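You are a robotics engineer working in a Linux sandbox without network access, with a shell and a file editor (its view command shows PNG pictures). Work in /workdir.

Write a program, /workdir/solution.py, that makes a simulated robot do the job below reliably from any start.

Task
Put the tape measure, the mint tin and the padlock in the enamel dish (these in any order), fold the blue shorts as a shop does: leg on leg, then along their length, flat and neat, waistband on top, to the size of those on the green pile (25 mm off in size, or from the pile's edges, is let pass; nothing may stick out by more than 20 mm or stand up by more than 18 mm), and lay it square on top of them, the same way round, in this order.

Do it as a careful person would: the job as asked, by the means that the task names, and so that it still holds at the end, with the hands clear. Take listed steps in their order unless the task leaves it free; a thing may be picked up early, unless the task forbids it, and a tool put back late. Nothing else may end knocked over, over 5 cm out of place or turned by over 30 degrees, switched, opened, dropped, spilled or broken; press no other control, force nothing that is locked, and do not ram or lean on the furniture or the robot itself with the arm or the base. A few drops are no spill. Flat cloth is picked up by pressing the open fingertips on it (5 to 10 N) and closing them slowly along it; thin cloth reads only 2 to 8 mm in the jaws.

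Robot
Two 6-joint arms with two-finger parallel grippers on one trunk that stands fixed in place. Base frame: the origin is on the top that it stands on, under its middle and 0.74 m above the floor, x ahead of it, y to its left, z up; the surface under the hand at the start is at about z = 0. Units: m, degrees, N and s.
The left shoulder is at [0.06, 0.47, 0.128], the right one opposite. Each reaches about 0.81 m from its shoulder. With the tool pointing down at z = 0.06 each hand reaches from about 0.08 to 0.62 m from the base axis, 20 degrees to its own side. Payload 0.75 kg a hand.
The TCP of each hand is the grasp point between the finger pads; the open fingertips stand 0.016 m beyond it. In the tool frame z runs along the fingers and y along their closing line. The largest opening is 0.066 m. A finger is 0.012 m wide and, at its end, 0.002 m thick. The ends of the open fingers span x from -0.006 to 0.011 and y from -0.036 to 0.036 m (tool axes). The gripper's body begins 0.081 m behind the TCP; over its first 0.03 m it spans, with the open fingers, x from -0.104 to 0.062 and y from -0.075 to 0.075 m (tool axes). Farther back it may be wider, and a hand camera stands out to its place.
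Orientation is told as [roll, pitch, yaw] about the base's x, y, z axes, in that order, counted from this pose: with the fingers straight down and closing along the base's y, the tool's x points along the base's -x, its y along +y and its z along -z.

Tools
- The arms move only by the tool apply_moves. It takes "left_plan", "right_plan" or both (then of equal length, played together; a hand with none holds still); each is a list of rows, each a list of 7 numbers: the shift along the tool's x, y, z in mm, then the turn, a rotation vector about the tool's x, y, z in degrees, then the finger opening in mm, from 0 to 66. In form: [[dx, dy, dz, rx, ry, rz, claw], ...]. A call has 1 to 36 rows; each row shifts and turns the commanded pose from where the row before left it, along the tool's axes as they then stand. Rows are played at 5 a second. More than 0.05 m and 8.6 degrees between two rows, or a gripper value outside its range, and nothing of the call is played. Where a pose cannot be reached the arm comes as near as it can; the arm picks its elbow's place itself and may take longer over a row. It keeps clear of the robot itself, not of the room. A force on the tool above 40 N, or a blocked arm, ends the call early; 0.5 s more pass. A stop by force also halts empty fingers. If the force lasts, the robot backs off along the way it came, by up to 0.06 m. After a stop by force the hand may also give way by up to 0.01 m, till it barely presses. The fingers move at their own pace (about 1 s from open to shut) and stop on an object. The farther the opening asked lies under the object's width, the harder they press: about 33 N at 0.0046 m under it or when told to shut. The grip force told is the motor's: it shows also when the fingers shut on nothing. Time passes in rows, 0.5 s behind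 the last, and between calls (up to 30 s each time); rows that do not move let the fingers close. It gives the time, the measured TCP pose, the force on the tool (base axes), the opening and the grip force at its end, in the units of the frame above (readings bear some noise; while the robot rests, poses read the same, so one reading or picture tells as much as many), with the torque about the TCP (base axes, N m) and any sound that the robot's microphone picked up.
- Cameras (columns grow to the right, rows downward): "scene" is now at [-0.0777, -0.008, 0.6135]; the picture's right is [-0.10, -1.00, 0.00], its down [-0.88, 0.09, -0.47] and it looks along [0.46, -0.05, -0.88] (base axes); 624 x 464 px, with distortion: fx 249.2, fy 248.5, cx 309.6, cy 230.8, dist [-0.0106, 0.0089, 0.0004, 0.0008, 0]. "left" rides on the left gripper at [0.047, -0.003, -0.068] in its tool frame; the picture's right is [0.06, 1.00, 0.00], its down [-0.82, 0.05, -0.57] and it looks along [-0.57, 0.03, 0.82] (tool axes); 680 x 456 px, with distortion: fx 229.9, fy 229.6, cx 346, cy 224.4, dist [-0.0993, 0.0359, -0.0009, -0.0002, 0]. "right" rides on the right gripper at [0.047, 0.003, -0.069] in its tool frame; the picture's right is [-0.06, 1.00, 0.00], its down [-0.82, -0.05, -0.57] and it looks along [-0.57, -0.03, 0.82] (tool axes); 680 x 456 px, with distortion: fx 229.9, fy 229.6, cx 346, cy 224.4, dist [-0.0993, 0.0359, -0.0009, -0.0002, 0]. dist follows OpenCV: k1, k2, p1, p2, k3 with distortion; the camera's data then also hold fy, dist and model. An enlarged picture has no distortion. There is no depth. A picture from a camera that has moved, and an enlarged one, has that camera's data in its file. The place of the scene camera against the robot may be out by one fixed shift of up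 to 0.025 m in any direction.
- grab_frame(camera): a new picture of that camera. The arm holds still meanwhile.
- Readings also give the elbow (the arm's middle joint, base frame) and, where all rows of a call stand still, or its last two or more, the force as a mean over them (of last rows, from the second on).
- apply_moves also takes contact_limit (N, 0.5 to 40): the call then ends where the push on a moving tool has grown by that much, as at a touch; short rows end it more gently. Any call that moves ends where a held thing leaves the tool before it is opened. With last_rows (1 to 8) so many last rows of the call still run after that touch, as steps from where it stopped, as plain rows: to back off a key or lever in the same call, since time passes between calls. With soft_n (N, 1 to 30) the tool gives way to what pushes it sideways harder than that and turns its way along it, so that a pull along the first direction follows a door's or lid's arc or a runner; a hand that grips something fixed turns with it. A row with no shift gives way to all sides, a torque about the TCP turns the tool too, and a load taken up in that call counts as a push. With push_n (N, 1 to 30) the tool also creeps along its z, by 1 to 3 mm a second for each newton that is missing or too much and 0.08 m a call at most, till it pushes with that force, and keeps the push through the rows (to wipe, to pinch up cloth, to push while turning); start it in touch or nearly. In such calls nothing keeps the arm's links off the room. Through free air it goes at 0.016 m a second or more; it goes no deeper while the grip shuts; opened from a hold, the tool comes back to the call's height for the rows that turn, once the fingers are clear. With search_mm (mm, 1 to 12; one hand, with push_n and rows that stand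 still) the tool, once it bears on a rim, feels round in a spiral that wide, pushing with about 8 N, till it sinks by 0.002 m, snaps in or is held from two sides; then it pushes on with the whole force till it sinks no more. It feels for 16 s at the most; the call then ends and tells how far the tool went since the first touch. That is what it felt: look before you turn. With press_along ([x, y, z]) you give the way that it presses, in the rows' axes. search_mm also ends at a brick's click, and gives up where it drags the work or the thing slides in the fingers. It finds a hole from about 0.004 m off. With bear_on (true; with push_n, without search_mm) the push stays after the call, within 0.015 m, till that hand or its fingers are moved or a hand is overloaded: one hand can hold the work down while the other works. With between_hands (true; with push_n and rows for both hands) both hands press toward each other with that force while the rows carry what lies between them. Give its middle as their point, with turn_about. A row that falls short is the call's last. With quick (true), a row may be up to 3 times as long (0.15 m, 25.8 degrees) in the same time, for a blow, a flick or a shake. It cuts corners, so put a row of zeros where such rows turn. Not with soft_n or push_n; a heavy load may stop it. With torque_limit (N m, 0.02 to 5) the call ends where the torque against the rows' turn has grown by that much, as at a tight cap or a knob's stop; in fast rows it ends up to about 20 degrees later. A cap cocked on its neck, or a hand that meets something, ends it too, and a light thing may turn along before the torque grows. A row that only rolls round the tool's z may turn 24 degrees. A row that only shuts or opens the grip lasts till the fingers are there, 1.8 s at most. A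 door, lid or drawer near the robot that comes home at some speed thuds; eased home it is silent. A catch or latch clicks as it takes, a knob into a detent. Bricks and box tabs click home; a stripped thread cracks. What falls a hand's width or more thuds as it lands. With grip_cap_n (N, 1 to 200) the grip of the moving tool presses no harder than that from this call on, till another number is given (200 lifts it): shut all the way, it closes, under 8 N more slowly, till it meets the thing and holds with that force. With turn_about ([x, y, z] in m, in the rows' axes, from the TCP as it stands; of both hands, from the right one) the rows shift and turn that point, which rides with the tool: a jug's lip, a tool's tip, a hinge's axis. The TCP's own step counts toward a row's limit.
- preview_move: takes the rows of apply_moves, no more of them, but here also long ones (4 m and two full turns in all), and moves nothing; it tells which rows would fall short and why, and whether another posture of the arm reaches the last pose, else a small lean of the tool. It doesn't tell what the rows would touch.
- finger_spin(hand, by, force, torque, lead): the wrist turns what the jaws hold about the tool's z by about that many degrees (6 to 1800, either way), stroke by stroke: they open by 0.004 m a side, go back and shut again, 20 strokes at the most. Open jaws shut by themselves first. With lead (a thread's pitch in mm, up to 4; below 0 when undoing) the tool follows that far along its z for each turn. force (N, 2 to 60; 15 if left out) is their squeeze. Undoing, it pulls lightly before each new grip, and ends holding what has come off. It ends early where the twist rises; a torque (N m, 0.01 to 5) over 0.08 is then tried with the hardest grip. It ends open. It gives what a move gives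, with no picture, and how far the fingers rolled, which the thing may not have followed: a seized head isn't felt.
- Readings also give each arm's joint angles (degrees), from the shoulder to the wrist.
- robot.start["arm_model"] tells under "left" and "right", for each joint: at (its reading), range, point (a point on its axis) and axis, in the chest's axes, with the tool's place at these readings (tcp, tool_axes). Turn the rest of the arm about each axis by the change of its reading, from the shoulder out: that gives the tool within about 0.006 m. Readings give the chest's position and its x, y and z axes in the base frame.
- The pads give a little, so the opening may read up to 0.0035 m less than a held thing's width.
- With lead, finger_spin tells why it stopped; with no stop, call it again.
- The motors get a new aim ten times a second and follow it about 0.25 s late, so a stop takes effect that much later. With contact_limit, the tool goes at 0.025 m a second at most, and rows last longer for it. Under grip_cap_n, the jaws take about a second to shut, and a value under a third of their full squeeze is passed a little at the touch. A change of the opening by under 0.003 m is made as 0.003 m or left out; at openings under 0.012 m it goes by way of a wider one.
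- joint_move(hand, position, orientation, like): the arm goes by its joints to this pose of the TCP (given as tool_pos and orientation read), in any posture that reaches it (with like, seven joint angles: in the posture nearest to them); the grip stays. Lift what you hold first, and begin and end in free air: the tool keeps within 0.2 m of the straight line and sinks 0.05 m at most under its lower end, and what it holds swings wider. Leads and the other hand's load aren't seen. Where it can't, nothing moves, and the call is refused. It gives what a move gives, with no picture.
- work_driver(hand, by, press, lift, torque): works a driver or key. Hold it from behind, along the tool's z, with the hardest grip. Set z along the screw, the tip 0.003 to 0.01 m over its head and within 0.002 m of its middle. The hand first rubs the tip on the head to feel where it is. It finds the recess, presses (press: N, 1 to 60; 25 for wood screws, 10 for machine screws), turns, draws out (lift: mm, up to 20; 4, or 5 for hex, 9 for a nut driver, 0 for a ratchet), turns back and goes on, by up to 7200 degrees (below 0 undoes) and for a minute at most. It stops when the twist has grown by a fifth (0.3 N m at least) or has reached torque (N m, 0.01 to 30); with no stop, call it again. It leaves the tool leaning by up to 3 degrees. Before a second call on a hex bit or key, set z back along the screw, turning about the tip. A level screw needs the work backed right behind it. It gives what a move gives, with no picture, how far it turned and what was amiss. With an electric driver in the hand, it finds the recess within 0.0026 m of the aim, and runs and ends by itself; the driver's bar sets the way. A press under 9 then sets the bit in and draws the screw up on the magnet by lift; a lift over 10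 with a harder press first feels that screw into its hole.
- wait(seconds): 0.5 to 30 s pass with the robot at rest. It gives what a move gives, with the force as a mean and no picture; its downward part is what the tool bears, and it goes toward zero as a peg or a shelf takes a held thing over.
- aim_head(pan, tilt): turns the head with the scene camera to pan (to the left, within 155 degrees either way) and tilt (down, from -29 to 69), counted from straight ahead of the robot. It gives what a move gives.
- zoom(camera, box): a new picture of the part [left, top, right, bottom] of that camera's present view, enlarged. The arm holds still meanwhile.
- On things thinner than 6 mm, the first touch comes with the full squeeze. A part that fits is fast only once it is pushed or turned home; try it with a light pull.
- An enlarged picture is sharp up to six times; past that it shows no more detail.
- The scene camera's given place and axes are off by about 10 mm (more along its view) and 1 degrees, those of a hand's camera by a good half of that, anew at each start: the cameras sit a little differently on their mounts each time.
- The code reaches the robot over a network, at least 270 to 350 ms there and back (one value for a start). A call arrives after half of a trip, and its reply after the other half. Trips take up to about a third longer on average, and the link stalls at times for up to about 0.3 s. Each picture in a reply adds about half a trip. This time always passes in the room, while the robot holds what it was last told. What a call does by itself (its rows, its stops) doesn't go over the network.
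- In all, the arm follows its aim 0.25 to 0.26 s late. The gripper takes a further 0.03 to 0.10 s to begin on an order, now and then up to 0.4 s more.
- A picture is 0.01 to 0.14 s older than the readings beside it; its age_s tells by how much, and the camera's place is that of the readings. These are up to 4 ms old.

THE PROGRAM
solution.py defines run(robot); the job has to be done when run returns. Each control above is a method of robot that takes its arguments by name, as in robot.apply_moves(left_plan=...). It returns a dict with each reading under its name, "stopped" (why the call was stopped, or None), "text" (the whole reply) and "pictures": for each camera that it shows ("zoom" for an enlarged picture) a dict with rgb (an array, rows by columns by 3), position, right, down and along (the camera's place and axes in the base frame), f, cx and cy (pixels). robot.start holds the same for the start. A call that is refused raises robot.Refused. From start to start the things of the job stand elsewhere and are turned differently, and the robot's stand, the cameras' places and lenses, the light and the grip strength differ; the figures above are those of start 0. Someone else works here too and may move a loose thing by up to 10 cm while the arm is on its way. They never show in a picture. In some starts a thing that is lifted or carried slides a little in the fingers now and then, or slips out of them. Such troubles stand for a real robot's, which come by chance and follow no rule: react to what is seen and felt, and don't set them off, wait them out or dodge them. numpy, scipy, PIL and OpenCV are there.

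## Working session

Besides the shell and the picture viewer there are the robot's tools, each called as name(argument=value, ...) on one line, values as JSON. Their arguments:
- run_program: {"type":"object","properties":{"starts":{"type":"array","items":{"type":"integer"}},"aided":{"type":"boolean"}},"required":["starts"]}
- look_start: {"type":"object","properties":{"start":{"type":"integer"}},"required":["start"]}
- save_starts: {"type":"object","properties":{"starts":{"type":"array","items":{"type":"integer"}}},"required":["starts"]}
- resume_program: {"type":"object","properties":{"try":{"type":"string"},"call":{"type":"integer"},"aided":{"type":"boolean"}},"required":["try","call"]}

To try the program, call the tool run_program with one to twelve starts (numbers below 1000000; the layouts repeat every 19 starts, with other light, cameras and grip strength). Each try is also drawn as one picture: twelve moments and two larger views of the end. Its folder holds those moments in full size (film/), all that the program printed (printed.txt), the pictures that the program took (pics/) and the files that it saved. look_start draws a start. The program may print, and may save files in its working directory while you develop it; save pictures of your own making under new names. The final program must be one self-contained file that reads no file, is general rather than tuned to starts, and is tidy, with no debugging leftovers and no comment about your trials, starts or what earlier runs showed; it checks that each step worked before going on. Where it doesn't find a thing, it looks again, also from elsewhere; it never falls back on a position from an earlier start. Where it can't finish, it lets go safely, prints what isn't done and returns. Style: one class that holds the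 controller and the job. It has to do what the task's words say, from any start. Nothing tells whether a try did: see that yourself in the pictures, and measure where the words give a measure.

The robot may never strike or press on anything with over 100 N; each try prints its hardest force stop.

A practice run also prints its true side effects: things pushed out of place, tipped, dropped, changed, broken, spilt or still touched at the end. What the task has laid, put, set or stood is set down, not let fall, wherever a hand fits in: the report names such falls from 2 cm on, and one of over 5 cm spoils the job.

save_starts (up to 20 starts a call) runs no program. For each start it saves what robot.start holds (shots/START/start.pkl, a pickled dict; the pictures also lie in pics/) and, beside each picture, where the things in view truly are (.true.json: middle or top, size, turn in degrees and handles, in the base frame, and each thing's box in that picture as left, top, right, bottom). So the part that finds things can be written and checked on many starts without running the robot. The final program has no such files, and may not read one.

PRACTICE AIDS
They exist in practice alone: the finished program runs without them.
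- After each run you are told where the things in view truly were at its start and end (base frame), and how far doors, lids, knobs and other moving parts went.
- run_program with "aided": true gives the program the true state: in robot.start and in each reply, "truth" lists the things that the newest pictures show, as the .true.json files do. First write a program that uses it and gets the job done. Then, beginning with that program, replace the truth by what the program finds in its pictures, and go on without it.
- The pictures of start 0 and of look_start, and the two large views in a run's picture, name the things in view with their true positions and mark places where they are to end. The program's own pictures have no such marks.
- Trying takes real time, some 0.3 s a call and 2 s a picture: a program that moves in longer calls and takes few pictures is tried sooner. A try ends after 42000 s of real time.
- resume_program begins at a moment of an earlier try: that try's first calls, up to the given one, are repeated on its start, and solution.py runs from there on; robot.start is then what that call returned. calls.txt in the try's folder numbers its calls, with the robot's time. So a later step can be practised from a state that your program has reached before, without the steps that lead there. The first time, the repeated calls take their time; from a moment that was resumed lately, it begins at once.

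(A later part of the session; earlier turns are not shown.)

View /workdir/v/a.png

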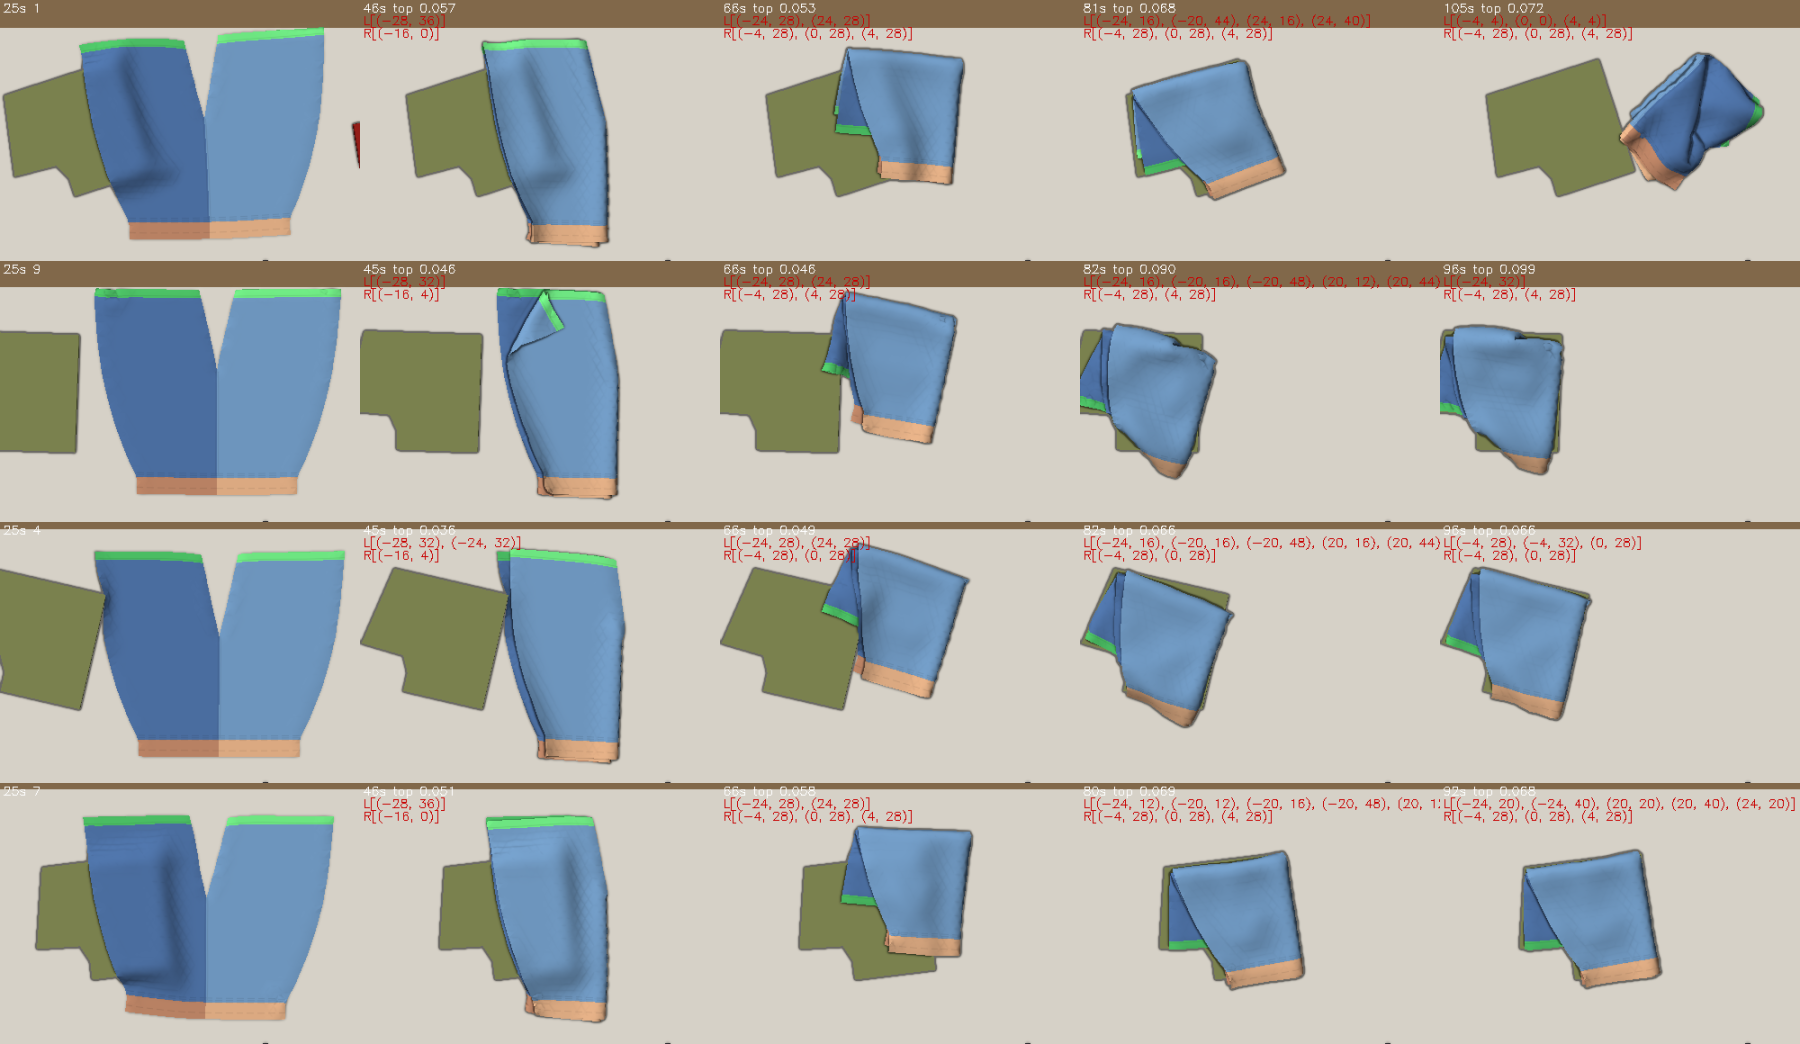

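```bash
cd /workdir; wc -l src/*; cat src/10_head.py src/20_ctrl.py
```

```text
  200 src/10_head.py
  214 src/20_ctrl.py
  160 src/30_things.py
  429 src/40_cloth.py
    3 src/90_run.py
 1006 total
"""Put three small things in the dish, then spread, fold and stack the blue shorts."""
from itertools import product

import cv2
import numpy as np
from scipy import ndimage
from scipy.optimize import least_squares
from scipy.spatial import cKDTree
from scipy.spatial.transform import Rotation as Rot

HANDS = ("left", "right")
SIDE = {"left": 1, "right": -1}
OTHER = {"left": "right", "right": "left"}
SHOULDER = {h: np.array([0.06, 0.47 * SIDE[h], 0.128]) for h in HANDS}
UPPER_ARM, FOREARM, WRIST = 0.3058, 0.300, 0.200
FINGERS_DOWN = np.diag([-1.0, 1.0, -1.0])
TIP = 0.016
UP = np.array([0.0, 0.0, 1.0])
ROW_S = 0.2

# Colour, size (across the grip, along it, height) and corner radius.
DISH_SIZE, DISH_FLOOR = (0.160, 0.125, 0.025), 0.004
LOOKS = {
    "padlock": ("yellow", (0.036, 0.032, 0.016), 0.003),
    "mint tin": ("mint", (0.036, 0.058, 0.018), 0.005),
    "tape measure": ("yellow", (0.046, 0.046, 0.020), 0.012),
    "dish": ("red", DISH_SIZE, 0.025),
}
# Places in the dish: along it, across it, and the direction of the grip.
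SLOTS = {"padlock": (-0.016, -0.027, 90), "mint tin": (0.041, 0.0, 0), "tape measure": (-0.030, 0.024, 0)}

# Outlines of the shorts, counted from the middle of the waist: along the legs, and to the left.
LENGTH = 0.48
SIDE_SEAM = np.array([(0, 0.187), (0.045, 0.187), (0.085, 0.212), (0.16, 0.244), (0.22, 0.263),
                      (0.278, 0.278), (0.36, 0.293), (LENGTH, 0.308)])
INSEAM = np.array([(LENGTH, 0.05), (0.29, 0)])
LEG_ON_LEG = np.vstack([SIDE_SEAM, INSEAM, (0, 0)])
FLAT = np.vstack([LEG_ON_LEG[:-1], LEG_ON_LEG[-3::-1] * (1, -1)])
FOLDED_LENGTH = 0.278
FOLDED = np.array([(0, 0), (0, 0.193), (0.045, 0.193), (0.083, 0.212), (0.088, 0.315), (0.22, 0.298),
                   (FOLDED_LENGTH, 0.280), (FOLDED_LENGTH, 0)])
PILE_TOP = 0.032
EDGE_STEP = 0.004
FOLD_AT = 0.278
RUN_UP = 0.025
DRAG_CENTRE = np.array([0.138, 0.11])
# Where the hands end when they lay the shorts out.
NEAR, SPREAD_LANE = 0.135, 0.04
TENSION = 3


class Unfinished(Exception):
    """A step of the job cannot be completed."""


class Setback(Exception):
    """A move with the cloth went wrong, and it has to be looked at again."""


def unit(v):
    v = np.asarray(v, float)
    return v / max(np.linalg.norm(v), 1e-12)


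def heading(degrees):
    return np.array([np.cos(np.radians(degrees)), np.sin(np.radians(degrees))])


def bearing(v):
    return np.degrees(np.arctan2(v[1], v[0]))


def wrap(degrees, period=360):
    return (degrees + period / 2) % period - period / 2


def turned(points, degrees):
    c, s = heading(degrees)
    return np.asarray(points, float) @ np.array([[c, s], [-s, c]])


def at(xy, z):
    return np.array([xy[0], xy[1], z], float)


def tool_axes(yaw, lean=0.0, toward=0.0):
    """Fingers down and turned by yaw, then leaned so that they point toward a bearing."""
    axis = at(heading(toward - 90), 0)
    turn = Rot.from_rotvec(np.radians(lean) * axis) * Rot.from_euler("z", yaw, degrees=True)
    return turn.as_matrix() @ FINGERS_DOWN


def project(pic, points):
    local = (np.reshape(points, (-1, 3)) - pic["position"]) @ pic["axes"].T
    flat = local[:, :2] / np.maximum(local[:, 2:], 1e-3)
    r2 = np.minimum((flat ** 2).sum(1, keepdims=True), 9)
    return flat * (1 + pic["dist"][0] * r2 + pic["dist"][1] * r2 ** 2) * pic["focal"] + pic["centre"]


def on_plane(pic, pixels, z=0.0):
    """Where the rays through these pixels meet the level z."""
    bent = flat = (np.reshape(pixels, (-1, 2)) - pic["centre"]) / pic["focal"]
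    for _ in range(6):
        r2 = (flat ** 2).sum(1, keepdims=True)
        flat = bent / (1 + pic["dist"][0] * r2 + pic["dist"][1] * r2 ** 2)
    rays = np.c_[flat, np.ones(len(flat))] @ pic["axes"]
    return (pic["position"] + rays * ((z - pic["position"][2]) / rays[:, 2])[:, None])[:, :2]


def colour_mask(rgb, colour):
    """Pixels of a colour, in a picture that is balanced so that the table is white."""
    r, g, b = np.moveaxis(rgb + 0.02, -1, 0)
    rules = {
        "blue": lambda: (b > 1.33 * r) & (b > 1.12 * g),
        "red": lambda: (r > 1.7 * g) & (g < 1.45 * b),
        "yellow": lambda: (r > 1.9 * b) & (g > 1.5 * b) & (r > g),
        "mint": lambda: (g > 1.35 * r) & (g > 0.97 * b) & (b > r),
        "olive": lambda: (g > 1.17 * b) & (g > 1.02 * r) & (r > b),
        "table": lambda: (g > 0.55) & (abs(r - b) < 0.2 * g),
    }
    return cv2.morphologyEx(rules[colour]().astype(np.uint8), cv2.MORPH_OPEN, np.ones((3, 3)))


def outlines(mask):
    """Outer contours of a mask, the largest first."""
    found = cv2.findContours(mask, cv2.RETR_EXTERNAL, cv2.CHAIN_APPROX_NONE)[0]
    return [c[:, 0] for c in sorted(found, key=cv2.contourArea, reverse=True) if len(c) > 12]


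def area(points):
    return cv2.contourArea(np.float32(points))


def centroid(outline):
    moments = cv2.moments(np.float32(outline) * 1000)
    return np.array([moments["m10"], moments["m01"]]) / max(moments["m00"], 1) / 1000


def depth_in(outline, point):
    """How far a point lies inside an outline; negative outside it."""
    return cv2.pointPolygonTest(np.float32(outline), (float(point[0]), float(point[1])), True)


def distance(a, b):
    return np.linalg.norm(np.subtract(a, b), axis=-1)


def placed(points, place):
    """Points of a thing's own frame in the base frame; place is its origin and turn."""
    return place[0] + turned(points, place[1])


def within(points, place):
    return turned(np.subtract(points, place[0]), -place[1])


def resampled(outline):
    """An outline as evenly spaced points, counterclockwise."""
    closed = np.vstack([outline, outline[:1]])
    run = np.r_[0, np.cumsum(distance(closed[1:], closed[:-1]))]
    points = np.array([np.interp(np.arange(0, run[-1], EDGE_STEP), run, c) for c in closed.T]).T
    return points if cv2.contourArea(np.float32(points), True) > 0 else points[::-1]


def inward(edge, span):
    """For each point of an edge, the direction into the shape."""
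    chord = np.roll(edge, -span, 0) - np.roll(edge, span, 0)
    return turned(chord / np.maximum(distance(chord, 0), 1e-9)[:, None], 90)


def fit_shape(edge, shape):
    """The place of a shape that suits an edge best, and the widest gaps that remain."""
    model = resampled(shape)
    model_tree, edge_tree = cKDTree(model), cKDTree(edge)
    fits = []
    for yaw in (-30, 0, 30):
        place = centroid(edge) - turned(centroid(model), yaw), yaw
        for _ in range(16):
            (out, nearest), (back, seen) = model_tree.query(within(edge, place)), edge_tree.query(placed(model, place))
            gaps, own, real = np.r_[out, back], np.r_[model[nearest], model], np.r_[edge, edge[seen]]
            weight = 1 / (0.005 + gaps)
            own_mean, real_mean = weight @ own / weight.sum(), weight @ real / weight.sum()
            m = (own - own_mean).T * weight @ (real - real_mean)
            yaw = bearing((m[0, 0] + m[1, 1], m[0, 1] - m[1, 0]))
            place = real_mean - turned(own_mean, yaw), yaw
        fits.append((gaps.mean(), place, np.percentile(gaps, 97)))
    return min(fits, key=lambda fit: fit[0])[1:]


def dragged(place, grip, path):
    """Where the folded shorts come to lie if their point grip is pulled along a path."""
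    arm = grip - DRAG_CENTRE
    trail = (arm @ arm + 0.11 ** 2) / np.linalg.norm(arm)
    point, yaw = placed(grip, place), place[1]
    for goal in path:
        lag = np.radians(wrap(bearing(goal - point) - bearing(arm) - yaw))
        yaw += np.degrees(lag - 2 * np.arctan(np.tan(lag / 2) * np.exp(-distance(goal, point) / trail)))
        point = goal
    return point - turned(grip, yaw), yaw


class Job:
    """The controller of both arms and the job that it does."""

    def __init__(self, robot):
        self.robot = robot
        self.reading = robot.start
        self.aim = {h: self.pose(h) for h in HANDS}
        self.claw = {h: 1000 * self.width(h) for h in HANDS}
        self.camera_error = np.zeros(6)
        self.overview = None
        self.far_edge = None
        self.dish = None
        self.pile = None
        self.laid_across = False

    # ---- Arms ----

    def pose(self, hand):
        turn = Rot.from_euler("xyz", self.reading[hand + "_orientation"], degrees=True)
        return np.array(self.reading[hand + "_tool_pos"]), turn.as_matrix() @ FINGERS_DOWN

    def width(self, hand):
        return self.reading[hand + "_grip_width"]

    @staticmethod
    def outward(hand, point):
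        return bearing(np.asarray(point)[:2] - SHOULDER[hand][:2])

    def natural(self, hand, point, lean=0.0):
        out = self.outward(hand, point)
        return tool_axes(out, lean, out)

    @staticmethod
    def joints(hand, point, axes):
        """Joint angles in radians, counted from the arm stretched straight up."""
        wrist = point - WRIST * axes[:, 2] - SHOULDER[hand]
        span = min(np.linalg.norm(wrist), UPPER_ARM + FOREARM - 1e-6)
        elbow = np.pi - np.arccos((UPPER_ARM ** 2 + FOREARM ** 2 - span ** 2) / (2 * UPPER_ARM * FOREARM))
        lift = np.arctan2(np.hypot(*wrist[:2]), wrist[2]) - np.arcsin(FOREARM * np.sin(elbow) / span)
        swing = np.arctan2(wrist[1], wrist[0])
        m = Rot.from_euler("ZY", [swing, lift + elbow]).as_matrix().T @ axes
        return np.array([swing, lift, elbow, np.arctan2(m[1, 2], m[0, 2]),
                         np.arccos(np.clip(m[2, 2], -1, 1)), np.arctan2(m[2, 1], -m[2, 0])])

    @staticmethod
    def slack(hand, point, axes):
        """How much farther the arm could stretch in this pose."""
        return UPPER_ARM + FOREARM - 0.010 - np.linalg.norm(point - WRIST * axes[:, 2] - SHOULDER[hand])

    @staticmethod
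    def pitched(yaw, pitch, roll=0.0):
        return tool_axes(yaw, pitch, yaw) @ Rot.from_euler("x", roll, degrees=True).as_matrix()

    def lean_to_reach(self, hand, point, yaw, most_pitch):
        """The least pitch about the closing line, and roll across it, that reach a point."""
        leans = sorted(((pitch, roll) for pitch in range(-most_pitch, most_pitch + 1, 4) for roll in range(-20, 21, 2)),
                       key=lambda lean: abs(lean[0]) + 6 * abs(lean[1]))
        return next((lean for lean in leans if self.slack(hand, point, self.pitched(yaw, *lean)) > 0), None)

    def play(self, paths, **options):
        """Send paths of (point, axes, claw) as rows; False if the robot stopped them."""
        for first in range(0, len(next(iter(paths.values()))), 36):
            plans = {}
            for hand, path in paths.items():
                plans[hand + "_plan"] = rows = []
                for point, axes, claw in path[first:first + 36]:
                    last, last_axes = self.aim[hand]
                    turn = Rot.from_matrix(last_axes.T @ axes).as_rotvec(degrees=True)
                    row = [*(1000 * (point - last) @ last_axes), *turn, np.clip(claw, 0, 66)]
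                    rows.append([float(v) for v in row])
                    self.aim[hand], self.claw[hand] = (point, axes), claw
            self.reading = self.robot.apply_moves(**plans, **options)
            if self.reading["stopped"] or "out of reach" in self.reading["text"]:
                for hand in paths:
                    self.aim[hand] = self.pose(hand)
                return False
        return True

    def move(self, *legs, **options):
        """Go through legs of {hand: (point, axes, claw)}, where None keeps a value.

        A leg may also give its "speed" and its least number of "rows".
        """
        hands = [h for h in HANDS if any(h in leg for leg in legs)]
        state = {h: (*self.aim[h], self.claw[h]) for h in hands}
        paths = {h: [] for h in hands}
        for leg in legs:
            goal = {h: [old if new is None else np.asarray(new, float)
                        for old, new in zip(state[h], leg.get(h, [None] * 3))] for h in hands}
            turn = {h: Rot.from_matrix(goal[h][1] @ state[h][1].T).as_rotvec() for h in hands}
            rows = leg.get("rows", 1)
            for h in hands:
                rows = max(rows, np.linalg.norm(goal[h][0] - state[h][0]) / (leg.get("speed", 0.2) * ROW_S),
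                           np.degrees(np.linalg.norm(turn[h])) / 7)
            for t in np.linspace(0, 1, int(np.ceil(rows)) + 1)[1:]:
                for h in hands:
                    point, axes, claw = state[h]
                    point, axes = point + t * (goal[h][0] - point), Rot.from_rotvec(t * turn[h]).as_matrix() @ axes
                    point = point + min(self.slack(h, point, axes), 0) * unit(point - WRIST * axes[:, 2] - SHOULDER[h])
                    paths[h].append((point, axes, claw + t * (goal[h][2] - claw)))
            state = goal
        return self.play(paths, **options)

    def step(self, hand, point=None, axes=None, claw=None, **leg):
        return self.move({hand: (point, axes, claw), **leg})

    def rest_pose(self, hand):
        point = np.array([0.22, 0.66, 0.24] if hand == "left" else [0.30, -0.52, 0.30])
        return point, tool_axes(-30 * SIDE[hand]), None

    def leaving(self, hands):
        """The legs in which the hands let go of any cloth and rise."""
        loosen = {h: (None, None, 36) for h in hands if self.claw[h] == 0}
        rise = {h: (at(self.aim[h][0], max(self.aim[h][0][2], 0.13)), None, None) for h in hands}
        return [loosen | {"rows": 3}, rise] if loosen else [rise]

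    def park(self, *hands):
        """Raise the hands and take them out of the scene camera's view of the table."""
        self.move(*self.leaving(hands), {h: self.rest_pose(h) for h in hands} | {"speed": 0.24})

    # ---- Cameras ----

    def picture(self, raw, scene=True):
        """A picture with its camera model, corrected by the calibration."""
        error = self.camera_error if scene else np.zeros(6)
        axes = np.array([raw["right"], raw["down"], raw["along"]], float)
        return {"raw": raw, "position": raw["position"] + error[:3],
                "axes": Rot.from_rotvec(error[3:]).apply(axes),
                "focal": np.array([raw["f"], raw.get("fy", raw["f"])]),
                "centre": np.array([raw["cx"], raw["cy"]]), "dist": raw.get("dist", np.zeros(5))}

    def balanced(self, pic):
        """Add the picture's colours, scaled so that the table in it is white."""
        rgb = cv2.GaussianBlur(pic["raw"]["rgb"].astype(np.float32), (0, 0), 0.8)
        sample = rgb[::3, ::3].reshape(-1, 3)
        least = sample.min(1)
        pale = (least > 0.7 * np.percentile(least, 97)) & (sample.max(1) < 250)
        pic["rgb"] = rgb / np.maximum(np.median(sample[pale] if pale.any() else sample, axis=0), 1)
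        return pic

    def frame(self, camera):
        raw = self.robot.grab_frame(camera=camera)["pictures"][camera]
        return self.balanced(self.picture(raw, camera == "scene"))

    def look(self, centre, half_x, half_y):
        """An enlarged scene picture of the level rectangle around a point."""
        corners = [np.add(centre, (a * half_x, b * half_y, 0)) for a in (-1, 1) for b in (-1, 1)]
        pixels = project(self.overview, corners)
        size = np.array(self.overview["raw"]["rgb"].shape[1::-1])
        low = np.clip(pixels.min(0), 0, size - 40)
        high = np.clip(pixels.max(0), low + 40, size)
        reply = self.robot.zoom(camera="scene", box=[int(v) for v in (*low, *high)])
        return self.balanced(self.picture(reply["pictures"]["zoom"]))

    def sight_fingertip(self, hand):
        """The picture, place and pixel of the shut fingers' outermost corner, if it shows clearly."""
        point, axes = self.pose(hand)
        pic = self.look(point, 0.10, 0.11)
        bright = pic["rgb"].max(2)
        dark = (bright < 1.5 * np.percentile(bright, 12)).astype(np.uint8)
        shapes = outlines(cv2.morphologyEx(dark, cv2.MORPH_OPEN, np.ones((3, 3))))
        if not shapes:
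            return None
        corners = np.array([point + axes @ (x, y, TIP) for x in (-0.006, 0.006) for y in (-0.002, 0.002)])
        pixels = project(pic, corners)
        along = unit(pixels.mean(0) - project(pic, point)[0])
        scale = pic["focal"][0] / np.linalg.norm(point - pic["position"])
        edge = shapes[0][np.linalg.norm(shapes[0] - pixels.mean(0), axis=1) < 0.06 * scale]
        if not len(edge):
            return None
        reach = edge @ along
        pixel = edge[reach > reach.max() - 0.0007 * scale].mean(0)
        ring = pixel + 0.010 * scale * np.array([heading(a) for a in range(0, 360, 6)])
        around = ndimage.map_coordinates(bright, ring.T[::-1], order=1, mode="nearest")
        if not 0.08 < np.mean(around < 1.8 * np.percentile(bright, 12)) < 0.36:
            return None
        return pic["raw"], corners[np.argmax(pixels @ along)], pixel

    def calibrate(self):
        """Find where the scene camera truly is, from the fingertips at known places."""
        self.reading = self.robot.aim_head(pan=5, tilt=52)
        self.overview = self.frame("scene")
        spots = [(0.45, 0.16, 0.125, 0), (0.50, 0.42, 0.09, 0), (0.33, 0.36, 0.11, 0), (0.12, 0.17, 0.125, 38),
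                 (0.40, 0.25, 0.15, 0), (0.42, 0.48, 0.12, 0), (0.14, 0.24, 0.14, 30)]
        sightings = []

        def misses(error):
            self.camera_error = error
            seen = [on_plane(self.picture(raw), pixel, p[2])[0] - p[:2] for raw, p, pixel in sightings]
            return np.r_[np.ravel(seen) / 0.003, error / 0.015]

        for count, (x, y, z, lean) in enumerate(spots, 1):
            places = {h: np.array([x, y * SIDE[h], z]) for h in HANDS}
            self.move({h: (p, self.natural(h, p, lean), 0) for h, p in places.items()})
            sightings += filter(None, [self.sight_fingertip(h) for h in HANDS])
            if count >= 4:
                fit = least_squares(misses, np.zeros(6), loss="soft_l1")
                agreeing = np.sum(np.linalg.norm(misses(fit.x)[:-6].reshape(-1, 2), axis=1) < 2.5)
                if agreeing >= 7:
                    break
        if agreeing < 4:
            raise Unfinished("the scene camera could not be calibrated")
        self.park(*HANDS)
        self.overview = self.frame("scene")
        self.far_edge = self.find_far_edge()

    def find_far_edge(self):
        xs, ys = np.arange(0.45, 0.85, 0.002), np.arange(-0.45, 0.6, 0.02)
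        pixels = project(self.overview, [(x, y, 0) for x in xs for y in ys])
        pale = ndimage.map_coordinates(self.overview["rgb"].min(2), pixels.T[::-1], order=1, mode="nearest")
        profile = np.percentile(pale.reshape(len(xs), -1), 70, axis=1)
        return xs[np.argmin(np.gradient(ndimage.gaussian_filter1d(profile, 2)))]
```

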